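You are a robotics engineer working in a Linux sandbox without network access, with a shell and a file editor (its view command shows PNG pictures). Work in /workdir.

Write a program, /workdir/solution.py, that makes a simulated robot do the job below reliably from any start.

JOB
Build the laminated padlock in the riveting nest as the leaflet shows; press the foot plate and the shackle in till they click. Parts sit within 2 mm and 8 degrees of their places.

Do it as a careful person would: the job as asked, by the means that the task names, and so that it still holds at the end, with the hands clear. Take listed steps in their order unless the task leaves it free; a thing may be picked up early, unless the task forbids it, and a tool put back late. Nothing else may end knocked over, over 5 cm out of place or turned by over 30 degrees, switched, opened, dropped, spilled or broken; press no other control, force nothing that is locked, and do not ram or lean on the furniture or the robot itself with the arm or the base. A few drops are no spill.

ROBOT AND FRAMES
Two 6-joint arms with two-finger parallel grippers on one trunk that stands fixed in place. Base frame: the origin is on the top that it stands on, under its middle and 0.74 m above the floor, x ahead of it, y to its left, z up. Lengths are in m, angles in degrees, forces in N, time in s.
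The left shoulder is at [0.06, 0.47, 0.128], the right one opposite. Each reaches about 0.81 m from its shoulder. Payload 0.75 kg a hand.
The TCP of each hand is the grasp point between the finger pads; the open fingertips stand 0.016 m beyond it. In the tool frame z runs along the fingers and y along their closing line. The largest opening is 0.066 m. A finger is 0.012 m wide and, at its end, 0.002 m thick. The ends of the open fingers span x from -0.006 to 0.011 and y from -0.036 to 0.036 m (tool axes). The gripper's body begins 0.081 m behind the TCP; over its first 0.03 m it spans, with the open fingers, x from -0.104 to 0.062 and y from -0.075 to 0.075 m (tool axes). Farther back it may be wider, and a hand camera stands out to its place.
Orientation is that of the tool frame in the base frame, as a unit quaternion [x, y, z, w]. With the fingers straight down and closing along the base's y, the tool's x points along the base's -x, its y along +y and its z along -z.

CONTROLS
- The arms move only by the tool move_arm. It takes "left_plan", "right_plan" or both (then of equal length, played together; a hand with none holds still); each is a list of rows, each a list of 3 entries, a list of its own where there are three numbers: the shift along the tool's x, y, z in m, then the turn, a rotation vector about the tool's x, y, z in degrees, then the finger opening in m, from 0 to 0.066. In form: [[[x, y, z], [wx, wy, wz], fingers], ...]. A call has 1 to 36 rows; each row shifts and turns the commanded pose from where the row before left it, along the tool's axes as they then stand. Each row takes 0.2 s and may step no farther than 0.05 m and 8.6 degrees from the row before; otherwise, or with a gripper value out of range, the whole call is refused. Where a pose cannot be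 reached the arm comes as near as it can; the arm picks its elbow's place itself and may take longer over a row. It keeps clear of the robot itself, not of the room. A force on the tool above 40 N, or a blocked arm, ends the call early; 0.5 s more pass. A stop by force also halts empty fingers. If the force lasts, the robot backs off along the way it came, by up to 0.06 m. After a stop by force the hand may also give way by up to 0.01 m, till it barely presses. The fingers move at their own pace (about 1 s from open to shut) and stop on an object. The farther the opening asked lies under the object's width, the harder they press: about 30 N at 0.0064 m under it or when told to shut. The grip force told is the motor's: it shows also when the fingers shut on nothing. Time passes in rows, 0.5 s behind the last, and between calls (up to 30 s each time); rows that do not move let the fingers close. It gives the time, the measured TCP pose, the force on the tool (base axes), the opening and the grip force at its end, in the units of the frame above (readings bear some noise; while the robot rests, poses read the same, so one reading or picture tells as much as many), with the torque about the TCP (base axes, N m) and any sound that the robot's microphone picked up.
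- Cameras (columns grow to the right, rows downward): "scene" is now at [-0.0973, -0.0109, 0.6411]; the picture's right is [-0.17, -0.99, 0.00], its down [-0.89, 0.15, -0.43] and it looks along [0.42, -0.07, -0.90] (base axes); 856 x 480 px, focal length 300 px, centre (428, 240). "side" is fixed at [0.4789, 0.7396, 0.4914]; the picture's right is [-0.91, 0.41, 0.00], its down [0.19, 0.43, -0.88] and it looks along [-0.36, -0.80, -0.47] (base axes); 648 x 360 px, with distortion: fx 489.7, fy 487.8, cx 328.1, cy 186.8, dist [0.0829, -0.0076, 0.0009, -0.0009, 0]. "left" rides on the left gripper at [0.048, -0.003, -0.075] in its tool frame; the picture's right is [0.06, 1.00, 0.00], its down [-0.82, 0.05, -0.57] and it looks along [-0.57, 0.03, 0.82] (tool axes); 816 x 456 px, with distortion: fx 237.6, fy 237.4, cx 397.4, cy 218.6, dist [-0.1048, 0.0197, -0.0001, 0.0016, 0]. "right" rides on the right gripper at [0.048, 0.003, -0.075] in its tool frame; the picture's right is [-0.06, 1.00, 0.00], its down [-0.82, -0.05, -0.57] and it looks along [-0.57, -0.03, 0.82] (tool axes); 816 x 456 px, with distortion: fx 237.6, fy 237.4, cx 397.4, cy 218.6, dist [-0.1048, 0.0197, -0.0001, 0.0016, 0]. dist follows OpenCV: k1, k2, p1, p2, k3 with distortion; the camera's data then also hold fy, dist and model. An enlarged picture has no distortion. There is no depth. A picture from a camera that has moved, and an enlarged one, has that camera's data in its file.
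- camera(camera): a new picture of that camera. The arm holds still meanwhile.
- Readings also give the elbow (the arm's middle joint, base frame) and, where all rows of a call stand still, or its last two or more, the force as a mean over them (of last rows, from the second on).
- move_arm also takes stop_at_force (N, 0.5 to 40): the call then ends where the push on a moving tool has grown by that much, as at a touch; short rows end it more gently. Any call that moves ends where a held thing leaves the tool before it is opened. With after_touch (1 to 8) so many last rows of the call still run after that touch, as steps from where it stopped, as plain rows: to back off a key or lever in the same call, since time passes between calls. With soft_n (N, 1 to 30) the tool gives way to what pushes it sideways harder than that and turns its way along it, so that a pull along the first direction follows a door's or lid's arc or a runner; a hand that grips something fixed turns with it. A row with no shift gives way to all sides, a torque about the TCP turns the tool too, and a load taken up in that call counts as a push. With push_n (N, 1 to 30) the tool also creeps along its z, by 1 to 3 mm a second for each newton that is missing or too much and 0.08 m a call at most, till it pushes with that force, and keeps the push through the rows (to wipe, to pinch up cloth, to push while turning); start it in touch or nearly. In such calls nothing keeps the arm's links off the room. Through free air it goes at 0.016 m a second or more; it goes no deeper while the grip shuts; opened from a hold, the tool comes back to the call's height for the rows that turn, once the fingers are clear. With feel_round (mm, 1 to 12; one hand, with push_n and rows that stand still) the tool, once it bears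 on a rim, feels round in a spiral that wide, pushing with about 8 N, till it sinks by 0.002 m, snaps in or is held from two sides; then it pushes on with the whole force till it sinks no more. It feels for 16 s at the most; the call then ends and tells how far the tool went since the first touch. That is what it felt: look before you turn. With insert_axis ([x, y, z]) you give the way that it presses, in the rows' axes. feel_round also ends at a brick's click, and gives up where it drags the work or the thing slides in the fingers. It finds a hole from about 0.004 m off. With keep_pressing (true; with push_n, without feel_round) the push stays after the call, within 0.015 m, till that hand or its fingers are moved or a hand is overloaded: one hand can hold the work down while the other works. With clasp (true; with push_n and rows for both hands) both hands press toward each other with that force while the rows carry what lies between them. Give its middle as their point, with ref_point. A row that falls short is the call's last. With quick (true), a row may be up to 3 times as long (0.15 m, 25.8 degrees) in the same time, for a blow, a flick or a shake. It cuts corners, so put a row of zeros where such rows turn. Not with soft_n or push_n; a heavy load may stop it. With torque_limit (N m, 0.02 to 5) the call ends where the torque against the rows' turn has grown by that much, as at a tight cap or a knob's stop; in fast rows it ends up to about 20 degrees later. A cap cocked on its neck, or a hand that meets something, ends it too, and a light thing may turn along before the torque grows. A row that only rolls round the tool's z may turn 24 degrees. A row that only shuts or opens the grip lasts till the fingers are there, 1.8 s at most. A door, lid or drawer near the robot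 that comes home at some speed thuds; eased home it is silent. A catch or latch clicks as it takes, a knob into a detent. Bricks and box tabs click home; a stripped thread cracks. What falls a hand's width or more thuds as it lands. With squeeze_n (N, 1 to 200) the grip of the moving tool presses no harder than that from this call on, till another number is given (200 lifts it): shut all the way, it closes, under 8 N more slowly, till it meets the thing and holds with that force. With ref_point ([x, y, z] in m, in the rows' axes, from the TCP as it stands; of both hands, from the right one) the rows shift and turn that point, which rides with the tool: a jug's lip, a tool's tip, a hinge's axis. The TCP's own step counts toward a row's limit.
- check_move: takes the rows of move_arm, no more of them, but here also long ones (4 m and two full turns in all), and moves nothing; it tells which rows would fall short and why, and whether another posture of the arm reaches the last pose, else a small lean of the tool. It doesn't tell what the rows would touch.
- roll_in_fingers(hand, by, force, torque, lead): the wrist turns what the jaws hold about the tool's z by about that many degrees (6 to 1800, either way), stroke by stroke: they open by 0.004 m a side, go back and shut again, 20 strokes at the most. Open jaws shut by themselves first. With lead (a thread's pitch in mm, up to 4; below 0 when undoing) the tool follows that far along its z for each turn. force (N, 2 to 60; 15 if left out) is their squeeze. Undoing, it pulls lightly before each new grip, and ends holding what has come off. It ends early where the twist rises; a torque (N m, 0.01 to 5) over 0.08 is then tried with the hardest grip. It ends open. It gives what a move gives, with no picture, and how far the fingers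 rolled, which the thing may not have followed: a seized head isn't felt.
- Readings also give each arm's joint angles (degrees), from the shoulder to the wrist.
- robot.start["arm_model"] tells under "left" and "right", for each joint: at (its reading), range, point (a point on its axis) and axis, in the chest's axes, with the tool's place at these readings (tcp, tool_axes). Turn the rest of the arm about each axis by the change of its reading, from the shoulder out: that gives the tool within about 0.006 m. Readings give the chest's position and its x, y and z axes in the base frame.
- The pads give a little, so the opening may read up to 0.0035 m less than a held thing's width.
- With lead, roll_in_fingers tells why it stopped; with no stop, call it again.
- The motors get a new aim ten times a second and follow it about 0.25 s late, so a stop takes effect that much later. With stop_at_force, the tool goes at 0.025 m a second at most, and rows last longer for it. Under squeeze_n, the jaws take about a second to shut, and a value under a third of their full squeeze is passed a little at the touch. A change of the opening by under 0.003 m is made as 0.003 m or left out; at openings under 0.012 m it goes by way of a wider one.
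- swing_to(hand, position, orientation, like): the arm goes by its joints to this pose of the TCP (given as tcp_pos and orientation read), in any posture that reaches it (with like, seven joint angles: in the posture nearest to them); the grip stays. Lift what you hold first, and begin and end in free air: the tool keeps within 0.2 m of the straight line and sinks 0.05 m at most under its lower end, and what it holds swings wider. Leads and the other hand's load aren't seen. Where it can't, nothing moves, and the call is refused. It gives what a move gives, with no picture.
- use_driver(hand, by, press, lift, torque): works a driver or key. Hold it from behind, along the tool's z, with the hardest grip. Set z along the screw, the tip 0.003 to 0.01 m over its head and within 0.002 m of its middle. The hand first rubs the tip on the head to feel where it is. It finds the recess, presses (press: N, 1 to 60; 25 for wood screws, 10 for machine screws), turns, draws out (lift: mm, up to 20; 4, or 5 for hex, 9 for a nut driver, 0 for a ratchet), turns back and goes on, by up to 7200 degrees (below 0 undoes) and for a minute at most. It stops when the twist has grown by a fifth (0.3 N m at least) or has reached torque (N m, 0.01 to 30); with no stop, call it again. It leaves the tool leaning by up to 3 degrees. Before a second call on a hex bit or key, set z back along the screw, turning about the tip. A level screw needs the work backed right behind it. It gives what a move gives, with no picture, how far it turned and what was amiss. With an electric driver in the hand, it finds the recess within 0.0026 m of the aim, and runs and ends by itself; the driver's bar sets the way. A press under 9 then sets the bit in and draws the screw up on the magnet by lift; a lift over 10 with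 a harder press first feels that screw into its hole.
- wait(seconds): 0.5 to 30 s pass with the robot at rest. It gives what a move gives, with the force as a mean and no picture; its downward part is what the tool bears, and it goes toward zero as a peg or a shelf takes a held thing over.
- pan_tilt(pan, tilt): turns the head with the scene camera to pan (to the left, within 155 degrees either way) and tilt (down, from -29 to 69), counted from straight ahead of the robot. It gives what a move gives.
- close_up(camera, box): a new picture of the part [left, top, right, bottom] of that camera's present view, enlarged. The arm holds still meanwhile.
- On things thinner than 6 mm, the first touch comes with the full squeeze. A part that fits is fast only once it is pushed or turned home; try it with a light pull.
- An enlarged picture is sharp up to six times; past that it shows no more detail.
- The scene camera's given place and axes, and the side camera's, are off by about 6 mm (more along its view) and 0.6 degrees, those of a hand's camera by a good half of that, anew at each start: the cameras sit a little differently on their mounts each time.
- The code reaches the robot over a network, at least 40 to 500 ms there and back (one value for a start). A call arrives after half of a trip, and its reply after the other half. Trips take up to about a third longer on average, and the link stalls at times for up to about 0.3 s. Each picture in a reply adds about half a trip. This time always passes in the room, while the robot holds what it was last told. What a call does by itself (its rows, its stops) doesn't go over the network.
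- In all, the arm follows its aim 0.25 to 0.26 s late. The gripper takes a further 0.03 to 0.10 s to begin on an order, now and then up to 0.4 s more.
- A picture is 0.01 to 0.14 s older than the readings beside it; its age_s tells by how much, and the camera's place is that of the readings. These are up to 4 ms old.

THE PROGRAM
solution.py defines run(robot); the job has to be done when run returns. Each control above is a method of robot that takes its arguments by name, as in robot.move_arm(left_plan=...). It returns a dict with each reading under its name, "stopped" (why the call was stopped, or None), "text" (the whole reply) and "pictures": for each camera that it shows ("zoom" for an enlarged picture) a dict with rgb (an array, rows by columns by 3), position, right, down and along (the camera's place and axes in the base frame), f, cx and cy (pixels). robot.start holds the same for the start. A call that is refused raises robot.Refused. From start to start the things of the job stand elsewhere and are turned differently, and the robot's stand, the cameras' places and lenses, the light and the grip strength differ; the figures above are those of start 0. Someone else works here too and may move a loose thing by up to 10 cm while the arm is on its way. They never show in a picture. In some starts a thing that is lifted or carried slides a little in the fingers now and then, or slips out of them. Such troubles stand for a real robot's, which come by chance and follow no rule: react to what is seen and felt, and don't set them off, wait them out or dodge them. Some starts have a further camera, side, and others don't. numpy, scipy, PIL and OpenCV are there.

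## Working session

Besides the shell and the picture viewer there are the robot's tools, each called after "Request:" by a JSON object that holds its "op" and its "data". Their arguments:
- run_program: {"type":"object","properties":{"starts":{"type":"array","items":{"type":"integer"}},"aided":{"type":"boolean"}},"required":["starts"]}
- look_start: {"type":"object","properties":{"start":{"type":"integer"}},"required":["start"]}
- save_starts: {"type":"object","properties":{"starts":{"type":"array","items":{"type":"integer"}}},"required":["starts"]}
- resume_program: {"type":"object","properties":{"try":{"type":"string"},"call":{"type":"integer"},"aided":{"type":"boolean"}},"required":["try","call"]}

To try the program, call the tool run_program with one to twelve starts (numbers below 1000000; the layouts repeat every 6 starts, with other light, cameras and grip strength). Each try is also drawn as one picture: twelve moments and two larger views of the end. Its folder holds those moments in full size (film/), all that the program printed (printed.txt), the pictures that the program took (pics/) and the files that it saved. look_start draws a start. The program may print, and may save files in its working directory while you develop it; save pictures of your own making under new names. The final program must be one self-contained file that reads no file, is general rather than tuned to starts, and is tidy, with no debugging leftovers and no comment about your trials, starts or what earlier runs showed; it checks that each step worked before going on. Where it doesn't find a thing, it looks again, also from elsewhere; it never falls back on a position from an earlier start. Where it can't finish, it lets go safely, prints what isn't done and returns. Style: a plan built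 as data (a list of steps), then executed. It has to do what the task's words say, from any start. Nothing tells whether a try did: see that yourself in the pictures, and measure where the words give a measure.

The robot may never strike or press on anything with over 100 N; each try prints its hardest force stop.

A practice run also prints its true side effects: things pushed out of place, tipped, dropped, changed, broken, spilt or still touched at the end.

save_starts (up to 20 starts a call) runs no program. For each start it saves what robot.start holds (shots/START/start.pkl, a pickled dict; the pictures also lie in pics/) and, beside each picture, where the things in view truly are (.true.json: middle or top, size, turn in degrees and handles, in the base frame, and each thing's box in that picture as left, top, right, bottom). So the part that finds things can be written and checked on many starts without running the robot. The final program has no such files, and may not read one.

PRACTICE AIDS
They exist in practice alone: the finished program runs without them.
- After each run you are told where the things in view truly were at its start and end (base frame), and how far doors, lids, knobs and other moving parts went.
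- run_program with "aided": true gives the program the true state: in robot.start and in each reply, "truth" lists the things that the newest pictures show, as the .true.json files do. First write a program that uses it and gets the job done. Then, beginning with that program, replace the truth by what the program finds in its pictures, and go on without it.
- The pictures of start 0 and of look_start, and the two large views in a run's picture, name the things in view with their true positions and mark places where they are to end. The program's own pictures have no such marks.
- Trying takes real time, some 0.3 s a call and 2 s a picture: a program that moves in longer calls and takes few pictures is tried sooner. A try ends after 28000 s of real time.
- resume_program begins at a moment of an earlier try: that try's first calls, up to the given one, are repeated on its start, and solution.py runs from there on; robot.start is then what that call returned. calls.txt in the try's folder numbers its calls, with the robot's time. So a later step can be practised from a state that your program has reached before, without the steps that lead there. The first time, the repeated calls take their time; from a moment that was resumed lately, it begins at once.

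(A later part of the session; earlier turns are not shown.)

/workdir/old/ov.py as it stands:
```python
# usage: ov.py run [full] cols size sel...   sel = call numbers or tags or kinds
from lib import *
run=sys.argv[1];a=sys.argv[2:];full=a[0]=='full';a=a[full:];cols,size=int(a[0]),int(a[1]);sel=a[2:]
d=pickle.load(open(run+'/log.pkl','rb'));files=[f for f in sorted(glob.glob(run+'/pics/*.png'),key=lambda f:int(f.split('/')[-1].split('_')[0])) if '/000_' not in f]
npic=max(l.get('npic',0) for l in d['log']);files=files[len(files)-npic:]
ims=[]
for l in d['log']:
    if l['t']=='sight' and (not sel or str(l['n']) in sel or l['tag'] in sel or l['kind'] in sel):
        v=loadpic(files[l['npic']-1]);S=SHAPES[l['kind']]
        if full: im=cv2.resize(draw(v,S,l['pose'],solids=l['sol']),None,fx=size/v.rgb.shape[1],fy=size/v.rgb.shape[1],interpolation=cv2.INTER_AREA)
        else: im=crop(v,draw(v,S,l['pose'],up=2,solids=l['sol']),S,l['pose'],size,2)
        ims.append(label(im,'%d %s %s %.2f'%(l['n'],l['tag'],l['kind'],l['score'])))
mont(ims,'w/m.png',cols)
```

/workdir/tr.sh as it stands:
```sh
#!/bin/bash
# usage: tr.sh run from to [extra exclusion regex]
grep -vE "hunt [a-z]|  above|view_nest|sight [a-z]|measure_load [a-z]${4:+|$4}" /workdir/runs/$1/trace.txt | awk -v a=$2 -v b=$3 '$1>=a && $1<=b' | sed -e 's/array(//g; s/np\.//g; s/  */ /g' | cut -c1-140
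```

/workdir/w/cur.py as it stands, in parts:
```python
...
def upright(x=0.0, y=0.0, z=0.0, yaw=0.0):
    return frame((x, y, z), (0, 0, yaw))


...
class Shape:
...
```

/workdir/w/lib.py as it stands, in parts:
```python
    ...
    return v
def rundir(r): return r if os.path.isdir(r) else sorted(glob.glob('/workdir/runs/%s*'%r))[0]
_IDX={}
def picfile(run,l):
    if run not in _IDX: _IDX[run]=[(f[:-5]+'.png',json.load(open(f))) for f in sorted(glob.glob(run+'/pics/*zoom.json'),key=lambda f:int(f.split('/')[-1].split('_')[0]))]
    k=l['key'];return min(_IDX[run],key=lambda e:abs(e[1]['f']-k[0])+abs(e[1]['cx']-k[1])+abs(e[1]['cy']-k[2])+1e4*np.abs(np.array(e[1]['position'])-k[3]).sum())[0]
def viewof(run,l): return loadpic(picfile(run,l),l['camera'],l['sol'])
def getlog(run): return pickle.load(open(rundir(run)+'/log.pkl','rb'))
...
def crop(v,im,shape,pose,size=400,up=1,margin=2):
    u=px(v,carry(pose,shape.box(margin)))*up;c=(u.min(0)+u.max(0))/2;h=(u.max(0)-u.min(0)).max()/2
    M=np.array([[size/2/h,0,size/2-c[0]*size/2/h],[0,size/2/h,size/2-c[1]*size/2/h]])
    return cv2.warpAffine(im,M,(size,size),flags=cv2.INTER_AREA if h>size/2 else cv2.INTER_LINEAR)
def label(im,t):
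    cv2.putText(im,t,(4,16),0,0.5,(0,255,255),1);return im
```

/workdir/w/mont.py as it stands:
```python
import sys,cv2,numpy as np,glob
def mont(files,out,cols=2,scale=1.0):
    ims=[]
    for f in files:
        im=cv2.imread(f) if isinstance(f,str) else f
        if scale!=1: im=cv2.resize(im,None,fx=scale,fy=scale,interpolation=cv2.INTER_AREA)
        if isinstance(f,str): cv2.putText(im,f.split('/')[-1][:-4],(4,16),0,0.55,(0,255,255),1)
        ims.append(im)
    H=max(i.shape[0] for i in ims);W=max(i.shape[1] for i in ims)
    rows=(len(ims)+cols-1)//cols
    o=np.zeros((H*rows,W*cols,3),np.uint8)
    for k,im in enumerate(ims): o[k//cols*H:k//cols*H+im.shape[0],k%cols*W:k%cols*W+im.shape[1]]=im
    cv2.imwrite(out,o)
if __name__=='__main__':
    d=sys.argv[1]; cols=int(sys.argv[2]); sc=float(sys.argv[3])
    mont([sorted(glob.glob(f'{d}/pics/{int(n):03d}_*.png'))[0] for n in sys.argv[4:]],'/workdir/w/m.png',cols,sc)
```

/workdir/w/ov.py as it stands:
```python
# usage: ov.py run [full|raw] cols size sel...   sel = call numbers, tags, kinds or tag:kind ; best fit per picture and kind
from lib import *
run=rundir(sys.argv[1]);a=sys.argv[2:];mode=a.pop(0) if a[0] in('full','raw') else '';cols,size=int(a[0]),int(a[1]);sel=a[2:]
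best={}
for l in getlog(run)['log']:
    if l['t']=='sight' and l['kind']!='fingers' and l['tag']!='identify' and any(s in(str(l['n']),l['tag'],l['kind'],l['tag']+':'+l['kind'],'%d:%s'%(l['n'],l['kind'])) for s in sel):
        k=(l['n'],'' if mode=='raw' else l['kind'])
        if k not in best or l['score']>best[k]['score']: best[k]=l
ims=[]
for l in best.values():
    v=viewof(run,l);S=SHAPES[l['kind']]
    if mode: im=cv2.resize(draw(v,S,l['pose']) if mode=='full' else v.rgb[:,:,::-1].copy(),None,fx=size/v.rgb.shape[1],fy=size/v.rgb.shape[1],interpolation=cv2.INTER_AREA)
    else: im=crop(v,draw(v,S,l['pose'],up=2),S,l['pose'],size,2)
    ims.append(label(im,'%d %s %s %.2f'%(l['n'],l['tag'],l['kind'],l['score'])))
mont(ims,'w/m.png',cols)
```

```bash
cd /workdir && grep -E "inspect|above" runs/037_start40/trace.txt | awk '$1>=300 && $1<=560' | cut -c1-100 | uniq | head -50; python3 w/ov.py 037_start40 raw 2 800 346 378 471 550
```

```text
302   above [ 0.5 -0.2 17.2 -0.3 -0.7  0. ]
303   above [-0.3  0.3  0.3  0.2 -0.3 -0.2]
309   inspect latch plate 0.85 [ 0.5 -0.4  1.   0.2  0.2 -0.1]
340   above [-0.6 -0.1 -0.4 -0.2  0.2 -0. ]
346   inspect cam 0.91 [ 0.5 -0.3 -0.6  0.8  0.1 -0. ]
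372   above [ 0.3  0.2 -0.7  0.  -0.1 -0.3]
378   inspect dog 0.81 [ 0.3 -0.3 -1.7  0.4  0.2 -0.1]
432   inspect dog 0.63 [ 0.5 -0.2  2.7  0.1  0.1 -0.2]
465   above [ 0.5  0.2  0.3 -0.  -0.4 -0.1]
471   inspect dog 0.71 [ 0.1 -0.1  0.3  0.   0.3 -0. ]
508   above [ 0.8 -0.1 13.4 -0.  -0.5 -0.2]
509   above [-0.3  0.2  6.  -0.   0.2  0.1]
511   above [-0.7  0.3  6.2 -0.   0.3  0.1]
512   above [-0.7  0.3  5.9 -0.   0.3  0.1]
514   above [-0.7  0.4  6.3  0.   0.4  0.1]
515   above [-0.6  0.4  6.   0.   0.4  0. ]
517   above [-0.6  0.5  6.2  0.   0.4  0.1]
518   above [-0.6  0.5  5.8  0.   0.4 -0. ]
520   above [-0.6  0.5  6.1  0.   0.4  0.1]
521   above [-0.6  0.5  5.8  0.   0.4  0. ]
523   above [-0.7  0.4  6.   0.2  0.4 -0.1]
524   above [-0.6  0.4  5.8 -0.1  0.4 -0. ]
526   above [-0.6  0.5  5.9  0.   0.4  0. ]
527   above [-0.6  0.5  5.8  0.   0.4  0. ]
529   above [-0.3  0.2  6.5  0.1  0.3  0.1]
530   above [-0.3  0.3  4.7  0.1  0.3  0. ]
550   inspect latch plate 0.47 [-0.3  0.2 -0.2 -0.3  0.3  0.1]
```

View /workdir/w/m.png

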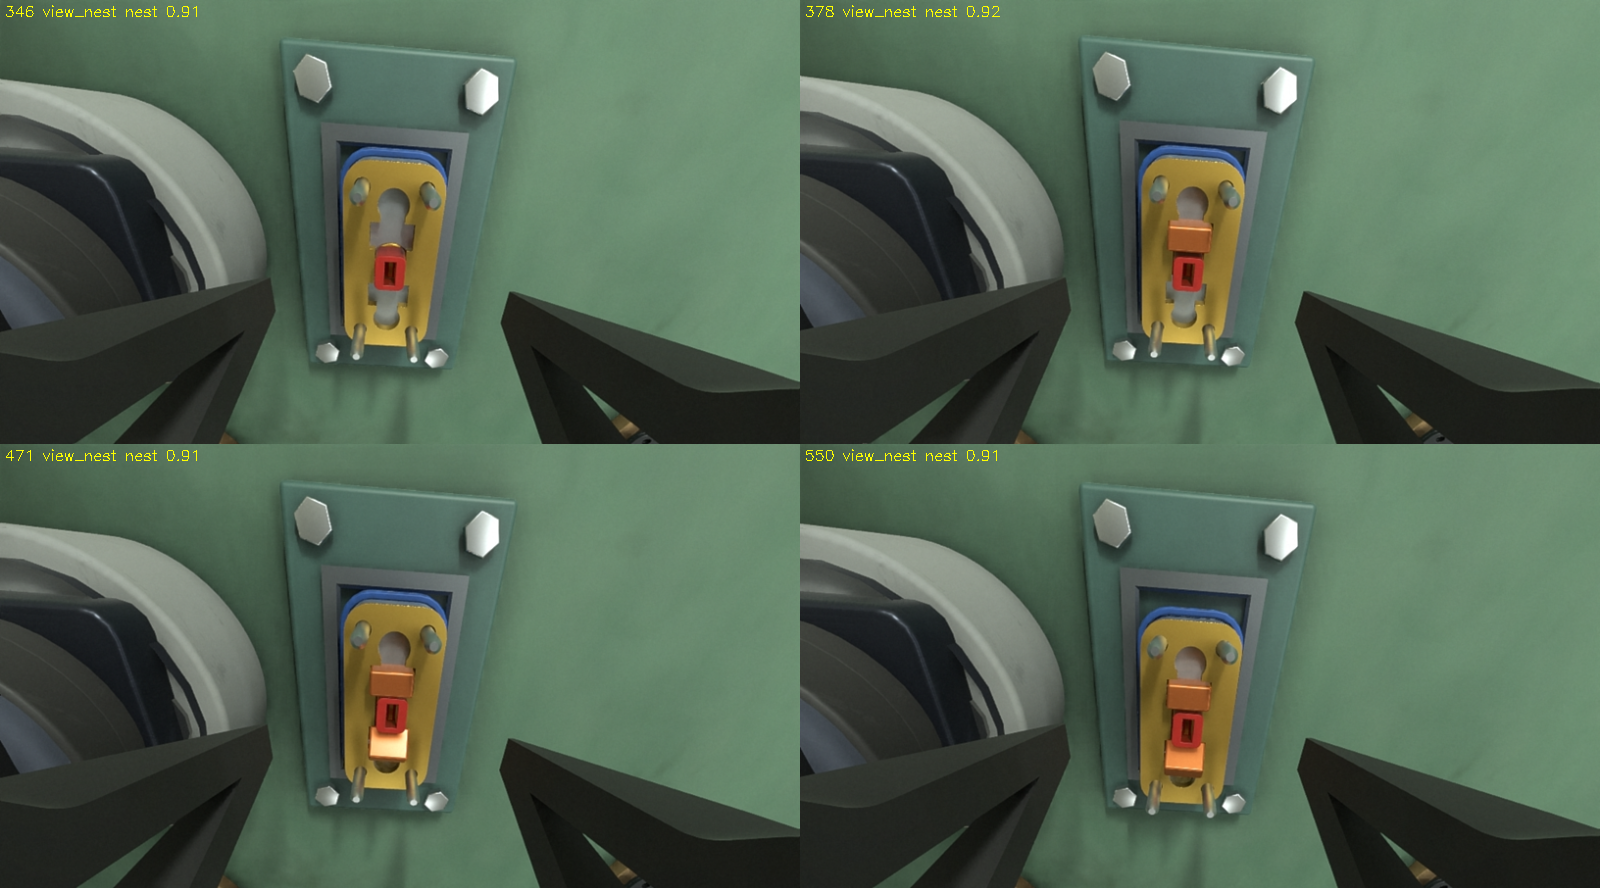

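```bash
cd /workdir && cat > w/zm.py <<'EOF'
# usage: zm.py cols size half run:call ...   raw crop round the nest
from lib import *
cols,size,half=int(sys.argv[1]),int(sys.argv[2]),float(sys.argv[3]);ims=[];L={}
for a in sys.argv[4:]:
    r,n=a.split(':');run=rundir(r);n=int(n)
    if run not in L: L[run]=getlog(run)['log']
    l=max((l for l in L[run] if l['t']=='sight' and l['n']==n and l['kind']=='nest'),key=lambda l:l['score'])
    v=viewof(run,l);im=cv2.resize(v.rgb[:,:,::-1].copy(),None,fx=2,fy=2,interpolation=cv2.INTER_CUBIC)
    ims.append(label(crop(v,im,Shape((2*half,2*half,10),0,'',[],None),l['pose']@upright(z=38),size,2,0),a))
mont(ims,'/workdir/w/m.png',cols)
EOF
./tr.sh 037_start46 370 620 "confirm|survey|HEARD|shake" | head -70; grep view_nest runs/037_start46/trace.txt | awk '$1>400 && $1<640 {print $1}' | uniq | tr '\n' ' '; grep view_nest runs/037_start40/trace.txt | awk '$1>400 && $1<940 {print $1}' | uniq | tr '\n' ' '
```

```text
374 inspect dog 0.83 [ 0.2 0.1 -2. -0.2 0. -0.2]
374 STEP 13 put dog 36.5 t=413 cpu=55
379 sight ('dog', '0.88', [-15.6, 369.4, -0.1]), False_)
379 TAKE left dog [-15.6 369.4 -0.1] r125 roll-10 lean-10 side0 rel11 w 8 False doubt 6 room 9
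383 sight ('dog', '0.88', [-15.2, 368.4, -0.4]), False_)
385 SETBACK it found no way there; nothing moved
385 REFUSED swing_to it found no way there; nothing moved
389 sight ('dog', '0.71', [-15.4, 369. , -5.9]), False_)
389 TAKE left dog [-15.4 369. -5.9] r126 roll29 lean-32 side0 rel32 w 14 False doubt 6 room 6
393 sight ('dog', '0.83', [-14.3, 369.4, -6.3]), False_)
402 land [1.1 0.1 2.7]
402 SETBACK the fingers don't get down beside it
411 inspect dog 0.54 [-0.6 0.3 -1. -0.1 -0.6 -0. ]
418 hunt ('dog', [-14.1, 367.9, -5.3]), 'tilt 2')
418 TAKE left dog [-14.1 367.9 -5.3] r126 roll-14 lean-8 side0 rel11 w 8 False doubt 6 room 5
420 SETBACK it found no way there; nothing moved
420 REFUSED swing_to it found no way there; nothing moved
425 hunt ('dog', [-16.6, 370. , -5.3]), 'tilt 2')
425 TAKE left dog [-16.6 370. -5.3] r128 roll27 lean-20 side1 rel21 w 14 False doubt 10 room 7
429 sight ('dog', '0.96', [-15. , 367.4, -3.7]), True)
438 land [-0.4 0. 1.2]
449 land [ 0. -0.1 -0.6]
453 put_aside ([200. , 220. , 0.3]), 'tilt 0')
457 sight ('dog', '0.41', [200. , 220. , 0.3]), False_)
462 hunt ('dog', [197. , 220. , -3.2]), 'tilt 0')
462 TAKE left dog [197. 220. -3.2] r284 roll11 lean0 side0 rel0 w 14 True doubt 0 room 78
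466 sight ('dog', '0.89', [200. , 221.3, -3.1]), True_)
469 land [ 0. -0.4 -0.3]
476 measure_load ([-0.9, -0. , 0.8, 0. , -1.5, 0.1]), 12.9)
477 find_seat latch plate 0.75 [ 0.4 0.1 0.4 -0. 0. -0. ]
477 find_seat latch plate 0.75 [ 0.4 0.1 0.4 -0. 0. -0. ]
485 land [ 0.3 0.1 -0.1]
492 inspect dog 0.61 [ 0.2 0.1 -0.1 0. -0.4 0.2]
492 STEP 14 put latch plate 40.5 t=714 cpu=264
499 land [ 0.5 -0. 0. ]
511 sight ('latch plate', '0.87', [ 213.3, -287.4, 19. ]), False_)
511 TAKE right latch plate [ 213.3 -287.4 19. ] r238 roll-73 lean0 side0 rel0 w 32 True doubt 0 room 6
515 sight ('latch plate', '0.84', [ 213.7, -287.7, 18.4]), False_)
518 land [ 0.7 -0. 0. ]
525 measure_load ([-0.7, 0. , 0.8, -0.2, -0. , -0. ]), 30.8)
528 land [-0.3 -0.2 0.5]
554 SETBACK it doesn't go down
558 land [-0.3 -0.5 0.2]
562 put_aside ([ 140. , -200. , 0.7]), 'tilt 0')
571 inspect latch plate 0.74 [ 0.1 -0.1 -2.8 0.4 -0.1 0.3]
588 land [-0.4 0.5 0.3]
599 sight ('latch plate', '0.85', [ 139.7, -199.9, 0.9]), False_)
599 TAKE right latch plate [ 139.7 -199.9 0.9] r281 roll-13 lean0 side0 rel0 w 32 True doubt 0 room 25
603 sight ('latch plate', '0.85', [ 140.3, -199.9, 0.6]), False_)
606 land [-0.3 0.2 -0.1]
610 STOPPED stopped in row 1 (right hand): the held thing left the tool; the commanded pose is now the measured one
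610 SETBACK it slipped out of the fingers
620 inspect latch plate 0.76 [ 0.3 -0.5 -2.8 0.3 -0.1 0.1]
411 477 492 526 571 620 432 458 471 505 550 591 638 683 732 779 836 879 929 
```

```bash
cd /workdir && python3 w/zm.py 3 520 24 037_start40:458 037_start40:471 037_start40:550 037_start46:477 037_start46:492 037_start46:571; cp w/m.png w/m2.png; python3 w/ov.py 037_start40 4 380 387 405 414 443 ; cp w/m.png w/m3.png;  python3 w/ov.py 037_start46 4 380 429 457 466 476; python3 -c "
import cv2,numpy as np
a,b=cv2.imread('w/m3.png'),cv2.imread('w/m.png');cv2.imwrite('w/m3.png',np.vstack([a,b]))"
```

```text
(no output)
```

View /workdir/w/m2.png

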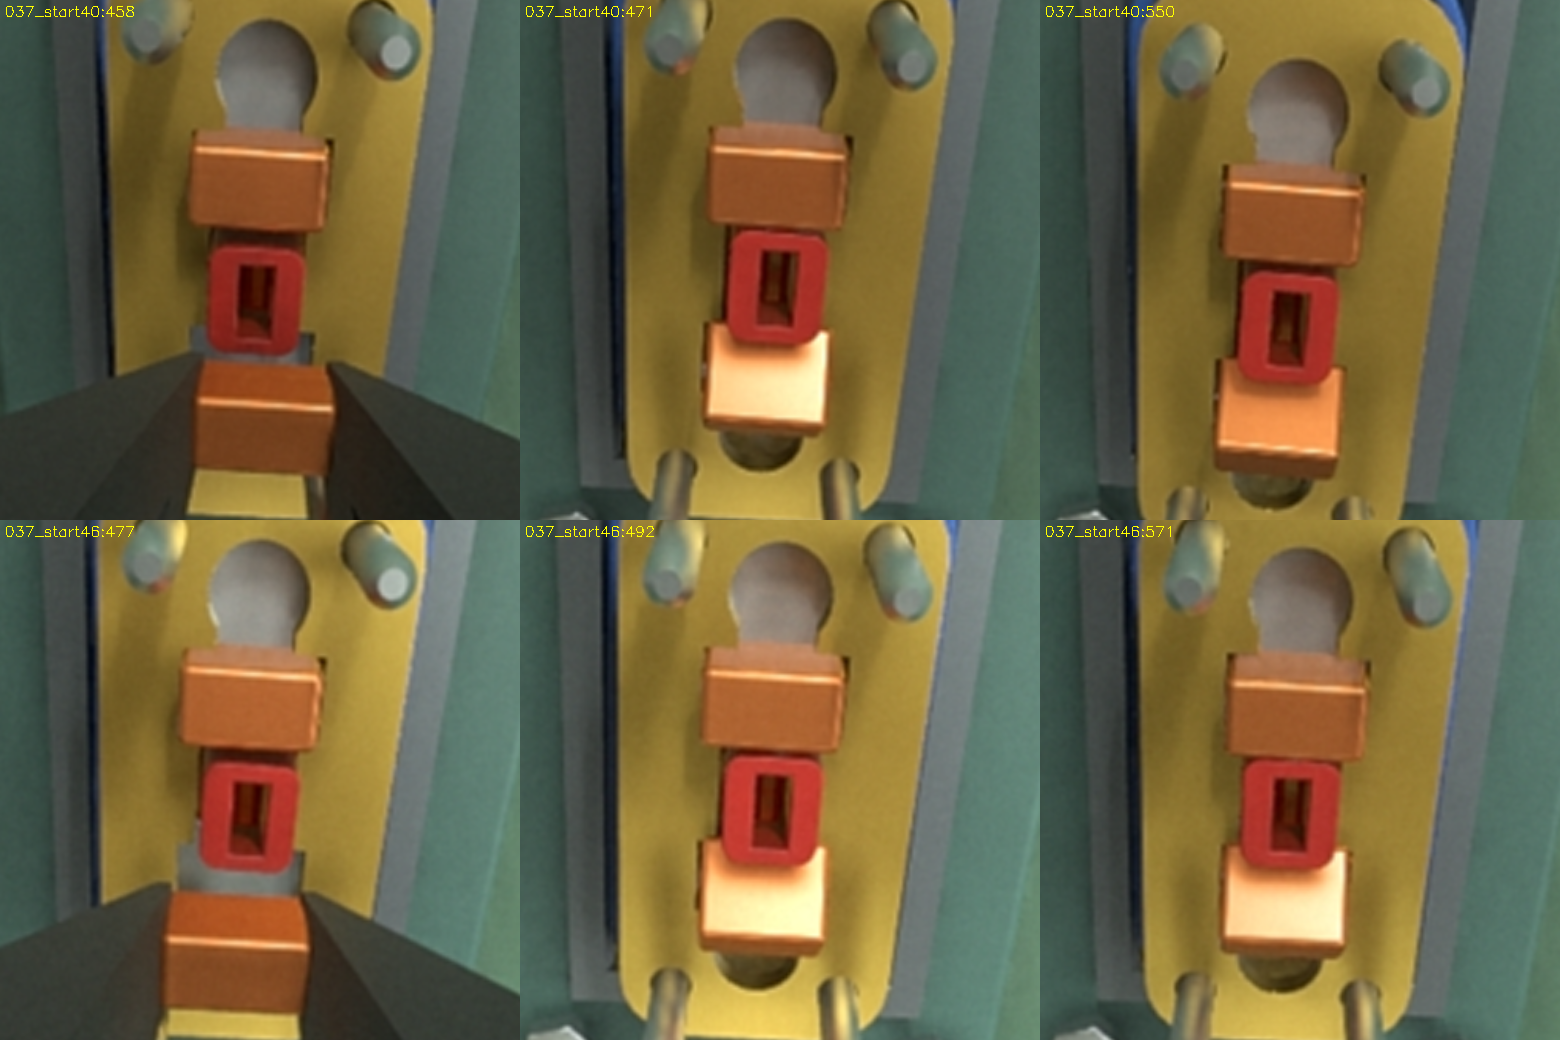

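View /workdir/w/m3.png

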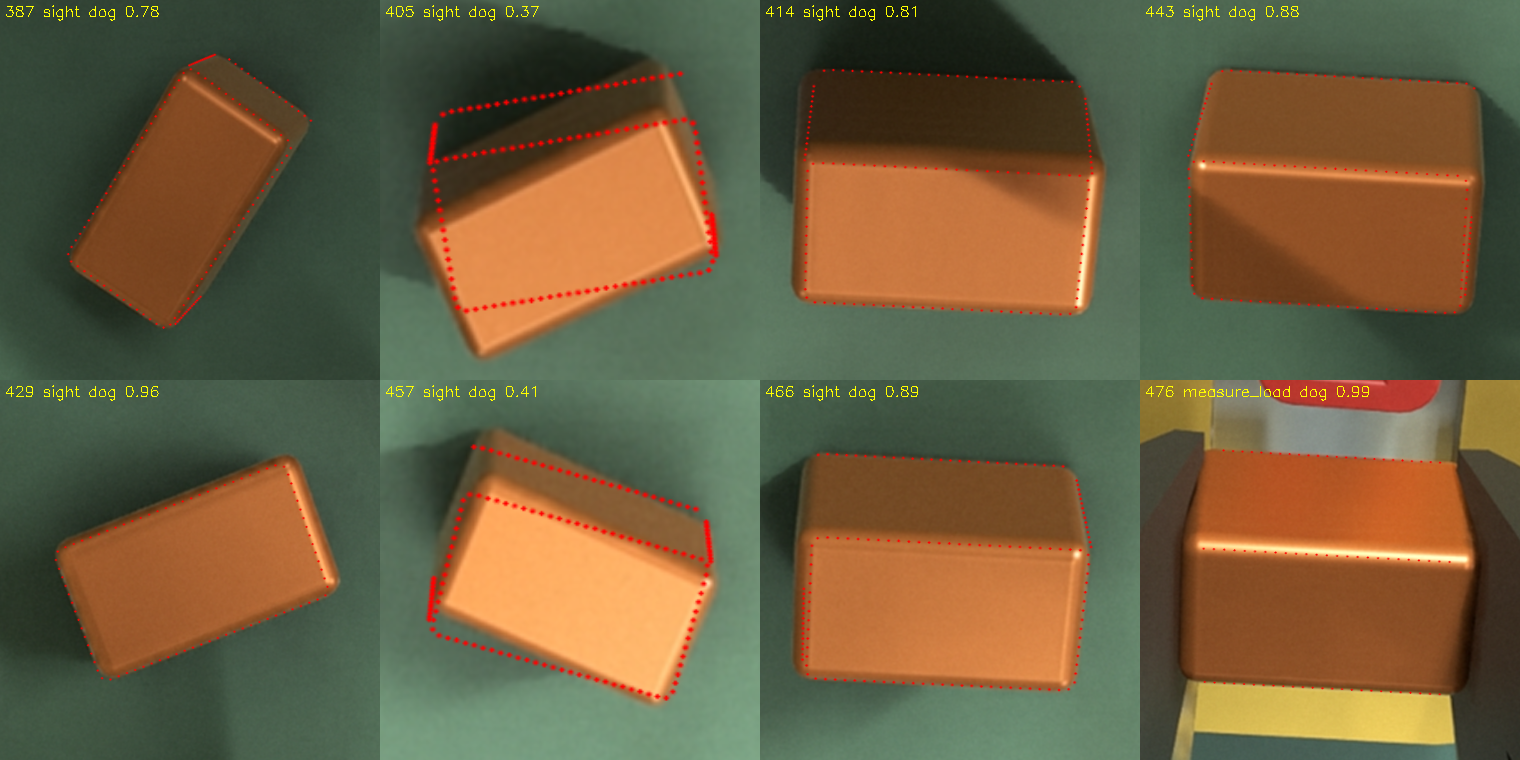

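```bash
cd /workdir && ./tr.sh 037_start39 255 560 "confirm|survey|HEARD|shake|find_seat|STOPPED" | head -90
```

```text
259 inspect core 0.62 [ 0.2 0. 2.1 -0.5 0.6 -0.1]
259 STEP 8 put bore plate 28.5 t=384 cpu=126
264 sight ('bore plate', '0.78', [319. , 107.1, 18.5]), False_)
264 TAKE left bore plate [319. 107.1 18.5] r445 roll51 lean0 side0 rel0 w 32 True doubt 0 room 7
268 sight ('bore plate', '0.88', [318.7, 106.8, 18.7]), False_)
271 land [ 0.4 -0.2 0.2]
277 SETBACK it slipped out of the fingers
286 inspect bore plate 0.28 [ 0.1 0.7 0.4 -0.1 0.1 0.1]
293 hunt ('bore plate', [313.9, 45.9, 20.8]), 'tilt 1')
293 TAKE left bore plate [313.9 45.9 20.8] r494 roll51 lean-1 side0 rel0 w 32 True doubt 0 room 7
297 sight ('bore plate', '0.87', [313.5, 44.7, 19.2]), True)
304 land [ 0.3 -0.2 -0.4]
311 measure_load ([0.3, 0. , 0. , 0.3, 0.3, 0.2]), 31.1)
320 land [-0.3 0.4 1.4]
329 land [-0.3 0.1 1.2]
338 land [-0.7 -0.5 1.3]
341 measure_load ([0.3, 0. , 0.4, 0.9, 0.3, 0. ]), 31.1)
350 land [-0.2 -0.2 2.1]
359 land [-0.8 0. 2.5]
368 land [-0.3 -0.2 2.1]
371 measure_load ([0.4, 0. , 1.4, 2. , 0. , 0.1]), 31.1)
380 land [-0.7 -0.1 2.7]
389 land [-0.6 0.3 2.7]
398 land [-1.1 -0.5 2.3]
399 SETBACK it doesn't go in
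409 land [ 4. 0. -3.9]
413 put_aside ([200. , 220. , 2.1]), 'tilt 0')
422 inspect bore plate 0.36 [-0.2 -0.2 -1.2 0.2 -0.1 -0.2]
436 sight ('bore plate', '0.81', [200.2, 224.3, -0.3]), False_)
436 TAKE left bore plate [200.2 224.3 -0.3] r282 roll0 lean0 side0 rel0 w 32 True doubt 0 room 46
440 sight ('bore plate', '0.89', [199.2, 223.5, -0.2]), False_)
449 land [ 1.7 1. -0.3]
456 measure_load ([-1.5, 0. , 0. , -0. , 1. , 0.1]), 31.1)
465 land [ 0.2 0.3 -4.8]
478 inspect bore plate 0.18 [ 0.2 -0. 1.2 0.1 0.6 0. ]
478 SETBACK it doesn't sit in its place
487 inspect bore plate 0.24 [-0.2 -0.1 1.3 0.1 -0.3 -0.2]
493 hunt ('bore plate', [196.6, 1.6, 58.7]), 'tilt 12')
493 TAKE right bore plate [196.6 1.6 58.7] r490 roll15 lean-5 side-10 rel0 w 32 True doubt 0 room 15
497 sight ('bore plate', '0.84', [198.9, 0.6, 59.4]), True)
500 land [ 0.3 -0.4 -0.1]
507 measure_load ([-0.2, 0. , 0.7, 0.2, 0. , 0. ]), 31.1)
514 land [0.3 0.6 0.3]
517 land [-0.4 -0.2 -0.2]
520 land [ 0.2 0.2 -0.2]
523 measure_load ([-0.1, 0. , -0.4, -0.7, -1.4, -0.1]), 31.1)
526 land [-0.2 -0.6 -0.3]
529 land [ 0.1 -0.2 -0.4]
532 land [ 0. 0.1 -0.2]
535 measure_load ([-0.1, -0. , -0.1, -1.5, -2.1, -0.1]), 31.1)
540 land [ 0. -0. -0.2]
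543 land [ 0.1 -0.5 -0.1]
546 land [-0.3 0.3 0.1]
547 SETBACK it doesn't go in
551 land [ 0.5 -0.2 0.2]
555 put_aside ([ 180. , -180. , 0.5]), 'tilt 0')
```

```bash
cd /workdir && python3 - <<'EOF'
import sys;sys.path.insert(0,'w')
from lib import *
L=getlog('037_start39')['log']
calls=[l for l in L if l['t']=='call']
for k in list(range(272,280))+list(range(398,412)):
    r=calls[k]['r']
    if 'left_tcp_pos' in r: print(k+1,calls[k]['control'],np.round(np.array(r['left_tcp_pos'])*1000),'%.1f'%(r['left_opening']*1000),r['left_ft_force'],r.get('heard'),(r['stopped'] or '')[:60])
print(sorted({l['n'] for l in L if l['t']=='sight' and 280<l['n']<345}))
EOF
python3 w/ov.py 037_start39 raw 2 700 286 290 293 312
```

```text
273 move_arm [323. 108.  35.] 31.1 [5.3, -7.1, 1.7] None 
274 swing_to [323. 108.  58.] 31.1 [0.6, -1.3, -5.4] None 
275 swing_to [323. 108. 145.] 31.1 [1.4, -1.3, -6.0] None 
276 swing_to [201.  -2. 145.] 21.9 [-1.2, 6.9, -0.1] None 
277 move_arm [202.  -2. 145.] 0.0 [-0.7, 1.8, -1.3] None stopped in row 1 (left hand): the held thing left the tool; 
278 move_arm [202.  -2. 144.] 9.9 [2.2, -9.1, 2.6] None 
279 swing_to [301. 466. 219.] 9.9 [7.7, -0.5, 2.7] None 
280 move_arm [300. 466. 218.] 66.0 [-0.6, 0.4, -1.2] None 
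399 swing_to [202.  -3.  78.] 31.1 [-5.4, 19.3, 29.1] None 
400 swing_to [202.  -3. 147.] 31.1 [0.5, -1.1, -5.2] None 
401 swing_to [194. 228. 143.] 31.1 [3.6, -7.4, 0.8] None 
402 swing_to [198. 226.  18.] 31.1 [-0.7, 0.0, 9.2] None 
403 swing_to [201. 222.  18.] 31.1 [3.9, -7.3, -3.6] None 
404 swing_to [202. 219.  32.] 31.1 [0.8, -0.3, -7.1] None 
405 swing_to [200. 222.  17.] 31.1 [-1.1, 1.3, 0.6] None stopped (left hand): the force on the tool passed its limit 
406 swing_to [202. 219.  32.] 31.1 [1.3, -1.1, -7.1] None 
407 swing_to [200. 222.  17.] 31.1 [0.0, 2.3, 1.0] None stopped (left hand): the force on the tool passed its limit 
408 swing_to [202. 219.  33.] 31.1 [1.3, 0.3, -6.6] None 
409 swing_to [201. 222.  17.] 31.1 [-0.7, 2.3, 0.2] None stopped (left hand): the force on the tool passed its limit 
410 swing_to [201. 221.  17.] 31.1 [2.9, -5.9, -0.9] None 
411 swing_to [201. 221.  17.] 31.1 [0.1, 1.8, 13.3] None 
412 move_arm [201. 222.  18.] 66.0 [-0.4, 2.8, 3.2] None 
[286, 291, 293, 297, 311, 312, 341, 342]
```

View /workdir/w/m.png

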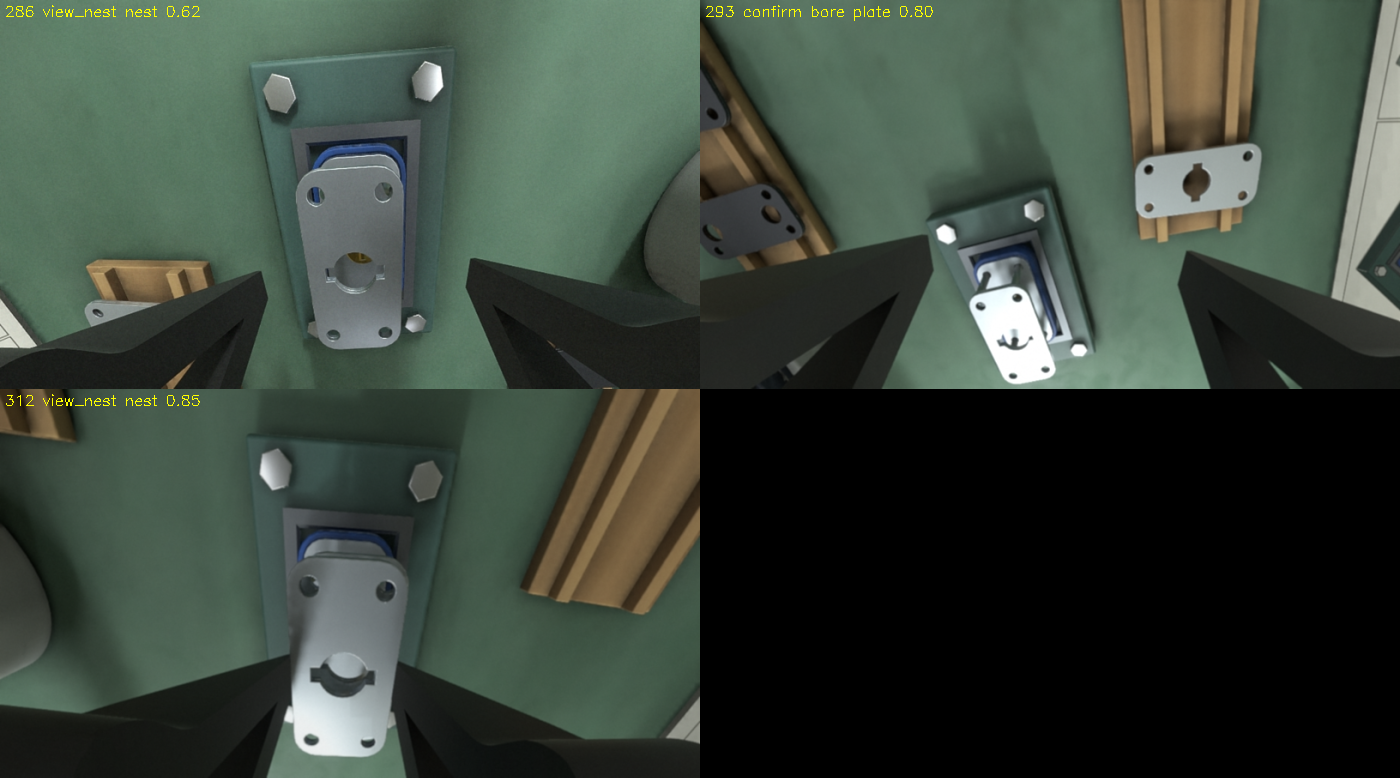

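```bash
cd /workdir && ./tr.sh 037_start45 385 540 "confirm|survey|HEARD|shake|find_seat|STOPPED" | head -50; echo; grep -B4 -A5 "made out" runs/037_start47/trace.txt runs/037_start41/trace.txt -h | grep -v "view_nest\|confirm"| cut -c1-120 | head -40; python3 - <<'EOF'
import sys;sys.path.insert(0,'w')
from lib import *
for r in sorted(glob.glob('runs/037*')):
    L=[l for l in getlog(r)['log'] if l['t']=='move']
    print(r[-2:],np.abs(np.array([l['lead'] for l in L])).max(axis=(0,1)), np.percentile(np.abs(np.array([l['lead'] for l in L])).max(axis=1),90,axis=0))
EOF
```

```text
391 measure_load ([-0.3, 0. , -0.6, -0. , -0.8, -0.1]), 12.7)
394 land [ 0.3 0.1 -0.1]
401 inspect dog 0.72 [-0.1 -0.2 -0.5 0.6 -0.4 -0. ]
401 STEP 13 put dog 36.5 t=536 cpu=55
405 sight ('dog', '0.83', [ 150.2, -386. , -0.2]), False_)
405 TAKE right dog [ 150.2 -386. -0.2] r123 roll-3 lean-11 side0 rel10 w 8 False doubt 0 room 8
409 sight ('dog', '0.79', [ 150.8, -388.3, 0.3]), False_)
410 SETBACK it found no way there; nothing moved
410 REFUSED swing_to it found no way there; nothing moved
414 sight ('dog', '0.70', [ 148.6, -388.7, -6.1]), False_)
414 TAKE right dog [ 148.6 -388.7 -6.1] r120 roll-2 lean-11 side0 rel10 w 8 False doubt 0 room 5
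418 sight ('dog', '0.87', [ 151.8, -387.9, -5.4]), False_)
419 SETBACK it found no way there; nothing moved
419 REFUSED swing_to it found no way there; nothing moved
423 sight ('dog', '0.85', [ 149.4, -386.8, -5.2]), False_)
423 TAKE right dog [ 149.4 -386.8 -5.2] r122 roll22 lean-32 side0 rel33 w 8 False doubt 6 room 5
427 sight ('dog', '0.87', [ 148.5, -390. , -4.9]), False_)
436 land [ 1.1 -0.3 2.1]
436 SETBACK the fingers don't get down beside it
445 inspect dog 0.60 [-0.1 -0.3 1.7 0.3 0.1 -0.1]
452 hunt ('dog', [ 148.4, -386.7, -10. ]), 'tilt 0')
452 TAKE right dog [ 148.4 -386.7 -10. ] r121 roll21 lean-22 side0 rel22 w 8 False doubt 6 room 4
456 sight ('dog', '0.91', [ 149.9, -389.1, -6.1]), True)
465 land [ 0.3 -0.1 3.1]
465 SETBACK the fingers don't get down beside it
474 inspect dog 0.59 [-0. -0.4 1.6 0.2 -0.1 -0.1]
481 hunt ('dog', [ 148.5, -388.4, -2.6]), 'tilt 2')
481 TAKE right dog [ 148.5 -388.4 -2.6] r123 roll22 lean-19 side0 rel22 w 8 False doubt 10 room 4
485 sight ('dog', '0.91', [ 149.5, -388.5, -3.1]), True)
494 land [-0.1 0.6 1. ]
503 land [-0.3 0.2 -1. ]
507 put_aside ([ 160. , -200. , 0.3]), 'tilt 0')
511 sight ('dog', '0.36', [ 160. , -200. , 0.3]), False_)
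516 hunt ('dog', [ 158.5, -200.7, -1.6]), 'tilt 0')
516 TAKE right dog [ 158.5 -200.7 -1.6] r286 roll73 lean0 side0 rel0 w 14 True doubt 0 room 52
520 sight ('dog', '0.90', [ 158.4, -200.5, 0.9]), True_)
523 land [ 0.3 -0.5 -0.3]
530 measure_load ([-0.1, 0. , -0. , -0.3, -0.6, -0.6]), 12.7)
539 land [ 0.6 0.4 -0.9]

371   sight cam 0.18 [-0.5  0.3  0.1 -0.  -0.   0.1]
371   sight cam 0.18 [-0.  -0.5 -0.1  0.   0.   0.5]
371   sight cam 0.17 [ 0.7  0.5 -0.1  0.   0.  -0.1]
371   sight ('cam', '0.09', array([214.9, 225.4,   0.1]), False)
372 SETBACK it can't be made out from close by
381   inspect cam 0.46 [-0.2 -0.1 -0.4  0.5 -0.   0. ]
386   hunt cam 0.15 [-0.9 -0.2 -0.  -0.2 -0.   0.2]
386   hunt cam 0.16 [ 0.5  0.6 -0.4 -0.  -0.1 -0.1]
388   hunt cam 0.15 [ 0.1  0.  -0.1  0.   0.3 -0. ]
--
396   sight cam 0.45 [ 0.6 -0.7 -0.5 -0.8  0.5  0. ]
396   sight cam 0.45 [ 0.2 -0.3  0.3  0.7  0.  -0.7]
396   sight cam 0.44 [-0.  -0.4 -0.2  0.2  0.1  0.5]
396   sight ('cam', '0.45', array([166.7, 307.2,   6.2]), True)
397 SETBACK it can't be made out from close by
406   inspect cam 0.46 [-0.2 -0.1 -1.5  0.4 -0.2 -0.1]
411   hunt cam 0.47 [-0.7 -0.8  0.5 -2.2 -0.2  0.1]
411   hunt cam 0.54 [ 0.2  0.5  0.5 -2.  -0.6  0.1]
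413   hunt cam 0.48 [ 0.3  0.  -0.2  0.2  0.3 -0.5]
--
70   sight foot plate 0.09 [-1.6  0.6  0.1  0.1 -0.2 -0.9]
70   sight foot plate 0.06 [ 0.7 -0.4 -0.5  0.3  0.1  0.4]
70   sight foot plate 0.06 [ 0.7 -0.4 -0.5  0.3  0.1  0.4]
70   sight ('foot plate', '0.09', array([281.3, 180.8,   0. ]), False)
71 SETBACK it can't be made out from close by
80   inspect foot plate 0.45 [ 0.3  0.3 -0.6 -0.1  1.7  0.2]
85   hunt foot plate 0.05 [ 0.5 -1.2  0.6  0.4  0.3  0.3]
85   hunt foot plate 0.03 [ 0.4  0.1 -0.2  0.   0.3  0. ]
87   hunt foot plate 0.04 [-0.4  0.2  0.1  0.1 -0.3 -0.1]
36 [0.25 0.37 0.41 0.29 0.34 0.33] [0.14 0.3  0.3  0.21 0.21 0.24]
37 [0.18 0.38 0.33 0.28 0.37 0.32] [0.12 0.28 0.28 0.21 0.29 0.19]
38 [0.27 0.51 0.48 0.35 0.33 0.34] [0.12 0.39 0.32 0.27 0.23 0.21]
39 [0.31 2.63 1.35 0.42 1.12 0.69] [0.18 1.58 0.53 0.26 0.4  0.25]
40 [0.18 0.77 0.44 0.3  0.58 0.36] [0.12 0.27 0.25 0.22 0.26 0.21]
41 [0.18 0.44 0.42 0.28 0.37 0.31] [0.13 0.26 0.27 0.2  0.23 0.22]
42 [0.23 0.46 0.39 0.3  0.32 0.29] [0.14 0.3  0.3  0.22 0.24 0.19]
43 [0.21 0.34 0.32 0.28 0.43 0.27] [0.13 0.29 0.22 0.22 0.22 0.19]
44 [0.17 0.49 0.36 0.31 0.37 0.29] [0.1  0.37 0.26 0.24 0.22 0.19]
45 [0.3  0.48 0.54 0.25 0.84 0.54] [0.17 0.3  0.33 0.21 0.31 0.21]
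46 [0.34 0.6  0.62 0.3  0.78 0.89] [0.16 0.29 0.3  0.22 0.24 0.22]
47 [0.21 0.36 0.39 0.23 0.28 0.32] [0.12 0.23 0.32 0.21 0.26 0.2 ]
```

```bash
cd /workdir && ./tr.sh 037_start46 745 940 "confirm|survey|HEARD|shake|find_seat|STOPPED|inspect|SETBACK" | head -30; python3 w/ov.py 037_start46 full 3 560 $(grep -E "hunt \(|sight \(" runs/037_start46/trace.txt | awk '$1>752 {print $1}' | head -6)
```

```text
747 land [ 0.1 -0.1 0.1]
773 hunt ('latch plate', [ 230.5, -297.6, 14.3]), 'tilt 88')
773 TAKE right latch plate [ 230.5 -297.6 14.3] r244 roll16 lean1 side1 rel90 w 4 False doubt 10 room 7
777 sight ('latch plate', '0.00', [ 230.5, -297.6, 14.3]), True)
798 hunt ('latch plate', [ 233.6, -301.9, 14.8]), 'tilt 85')
798 TAKE right latch plate [ 233.6 -301.9 14.8] r243 roll28 lean-5 side4 rel90 w 4 False doubt 10 room 6
802 sight ('latch plate', '0.00', [ 233.6, -301.9, 14.8]), True)
823 hunt ('latch plate', [ 210. , -321.3, 20.7]), 'tilt 65')
823 TAKE right latch plate [ 210. -321.3 20.7] r198 roll-112 lean-11 side38 rel33 w 32 False doubt 6 room 2
827 sight ('latch plate', '0.29', [ 210. , -321.3, 20.7]), True)
848 hunt ('latch plate', [ 217.9, -319. , 11.5]), 'tilt 59')
848 TAKE right latch plate [ 217.9 -319. 11.5] r218 roll48 lean3 side-43 rel22 w 32 False doubt 2 room 9
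852 sight ('latch plate', '0.33', [ 217.9, -319. , 11.5]), True)
873 hunt ('latch plate', [ 211.6, -318.5, 19.9]), 'tilt 61')
873 TAKE right latch plate [ 211.6 -318.5 19.9] r214 roll38 lean9 side-44 rel12 w 32 False doubt 2 room 3
877 sight ('latch plate', '0.30', [ 211.6, -318.5, 19.9]), True)
898 hunt ('latch plate', [ 201.5, -334. , 24.6]), 'tilt 61')
898 TAKE right latch plate [ 201.5 -334. 24.6] r208 roll63 lean10 side-35 rel33 w 32 False doubt 6 room 3
902 sight ('latch plate', '0.30', [ 201.5, -334. , 24.6]), True)
923 hunt ('latch plate', [ 205.9, -330. , 20.2]), 'tilt 61')
923 TAKE right latch plate [ 205.9 -330. 20.2] r190 roll-108 lean-10 side36 rel33 w 32 False doubt 6 room 2
927 sight ('latch plate', '0.30', [ 205.9, -330. , 20.2]), True)
928 STEP 20 clear 0.0 t=2214 cpu=2198
```

View /workdir/w/m.png

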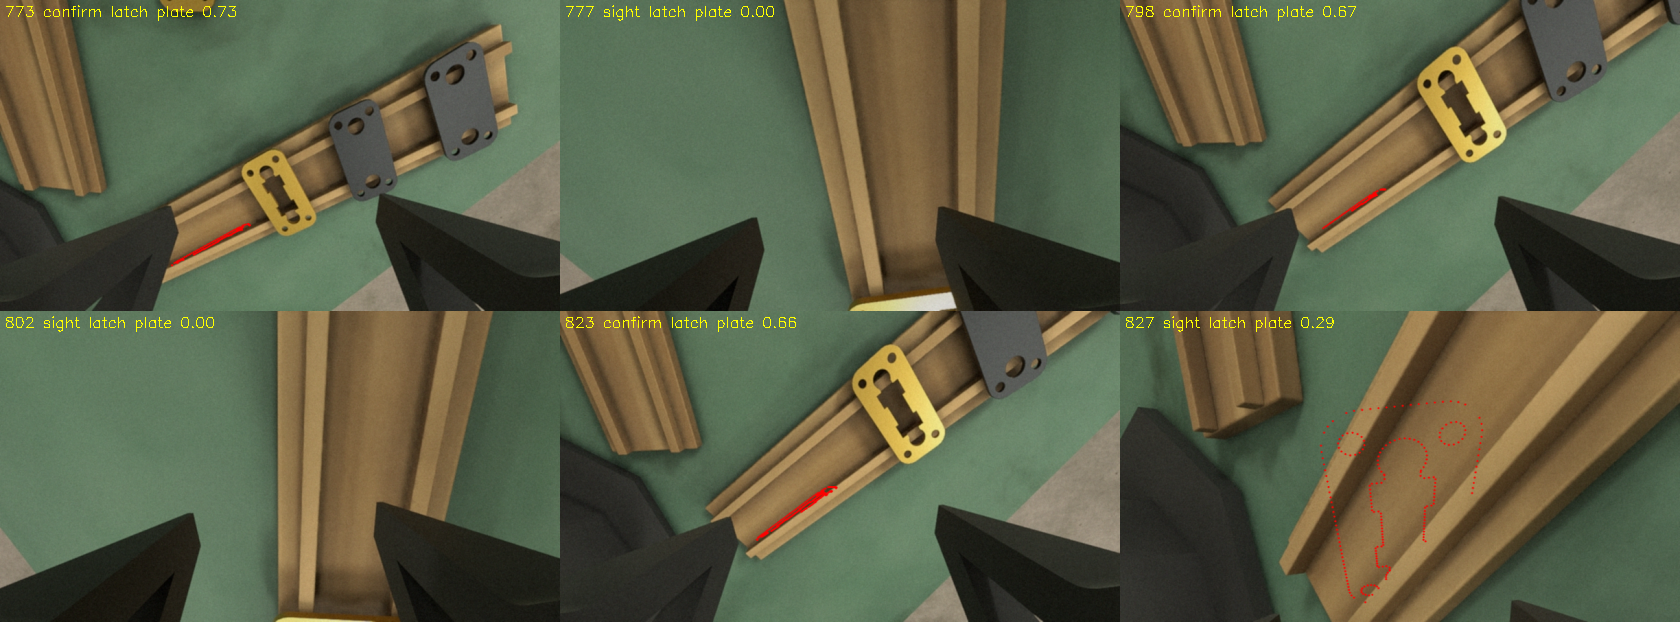

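```bash
cd /workdir && cat > w/t41.py <<'EOF'
from lib import *
import re
for run in sorted(glob.glob('/workdir/runs/%s*'%sys.argv[1])):
    calls=[l for l in getlog(run)['log'] if l['t']=='call'];T=open(run+'/trace.txt').read().split('\n')
    for i,c in enumerate(calls):
        if c['r'].get('stopped') and 'left the tool' in c['r']['stopped']:
            h='left' if 'left hand' in c['r']['stopped'] else 'right';k=i
            while calls[k]['control']!='swing_to': k-=1
            j=k-1
            while h+'_tcp_pos' not in calls[j]['r']: j-=1
            P=lambda k:np.round(np.array(calls[k]['r'][h+'_tcp_pos'])*1000).astype(int)
            nxt=[t for t in T if t and t.split()[0].isdigit() and int(t.split()[0])>i]
            hunt=next((t for t in nxt if 'hunt (' in t),'');s=next((t for t in nxt if 'sight (' in t),'')
            conf=[t for t in nxt if 'confirm 0' in t and hunt and int(t.split()[0])<=int(hunt.split()[0])]
            best=max(conf,key=lambda t:eval(t.split()[2])).split()[2] if conf else ''
            print(run[-2:],i+1,P(j),'->',P(k),'of',np.round(np.array(calls[k]['kw']['position'])*1000).astype(int),'w%.0f'%(1000*calls[k]['r'][h+'_opening']),re.sub(r'array|np\.|[ (\')]+',' ',hunt)[3:],best,'near',s.split("'")[3] if s else '')
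EOF
python3 w/t41.py 037
```

```text
36 243 [  35 -182   60] -> [  33 -182  148] of [  33 -179  158] w0  hunt bore plate ,   [ 42. , -180. , 18.2] , tilt 1  0.77+0.81 near 0.92
36 511 [ 238 -132  148] -> [122  -4 144] of [101  10 156] w0  hunt latch plate ,   [206.6, -34.2, 22.8] , tilt 9  0.76+0.78 near 0.82
37 540 [206 -52 143] -> [144 -12 138] of [116   2 149] w0  hunt shackle plate ,   [232.4, -40.6, 6.9] , tilt 21  0.64+0.85 near 0.89
39 146 [331 231  58] -> [331 231  59] of [334 229 159] w0  hunt bore plate ,   [329. , 232. , 18.1] , tilt 0  0.74+0.79 near 0.92
39 277 [323 108 145] -> [201  -2 145] of [202  -4 153] w22  hunt bore plate ,   [313.9, 45.9, 20.8] , tilt 1  0.60+0.80 near 0.87
39 1001 [ 152 -159   38] -> [ 151 -155  144] of [ 152 -154  155] w0 8 hunt bore plate ,   [ 179. , -154.4, -0.9] , tilt 0  0.86+0.83 near 0.93
39 1109 [ 192 -178  143] -> [ 201 -134  154] of [190   5 149] w0   near 
41 251 [  41 -178   56] -> [  43 -173  130] of [  43 -173  154] w0  hunt bore plate ,   [ 30.1, -175.6, 17. ] , tilt 0  0.92+0.97 near 0.94
41 329 [ 140 -312  151] -> [ 146 -286   29] of [ 148 -284   29] w0  hunt bore plate ,   [ 139.1, -280. , -0.5] , tilt 0  0.95+0.97 near 0.95
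41 393 [ 294 -416   60] -> [ 298 -417  141] of [ 300 -417  152] w0  hunt latch plate ,   [ 294.7, -409.9, 20.1] , tilt 0  0.94+0.88 near 0.89
46 610 [ 142 -190   15] -> [ 142 -190   40] of [ 144 -184   49] w19  hunt latch plate ,   [ 140.2, -200.8, 0.9] , tilt 0  0.85+0.84 near 0.83
46 725 [ 139 -192  144] -> [125 -42 154] of [101  17 150] w0  hunt latch plate ,   [ 230.5, -297.6, 14.3] , tilt 88  0.73+0.51 near 0.88
46 751 [ 241 -224   58] -> [ 241 -224   59] of [ 244 -222  155] w0  hunt latch plate ,   [ 230.5, -297.6, 14.3] , tilt 88  0.73+0.51 near 0.00
47 76 [284 182  63] -> [284 181  64] of [286 181 182] w0 hunt foot plate ,   [282.9, 181.9, -0.4] , tilt 0  0.91+0.83 near 0.92
47 189 [115   6  91] -> [116   7  74] of [116   8  76] w21  hunt cam ,   [166.7, 307.2, 6.2] , tilt 76  0.67+0.62 near 0.82
47 605 [ 254 -236   56] -> [ 257 -234  144] of [ 259 -233  155] w0  hunt shackle plate ,   [ 247. , -227.8, 17.5] , tilt 0  0.86+0.86 near 0.83
```

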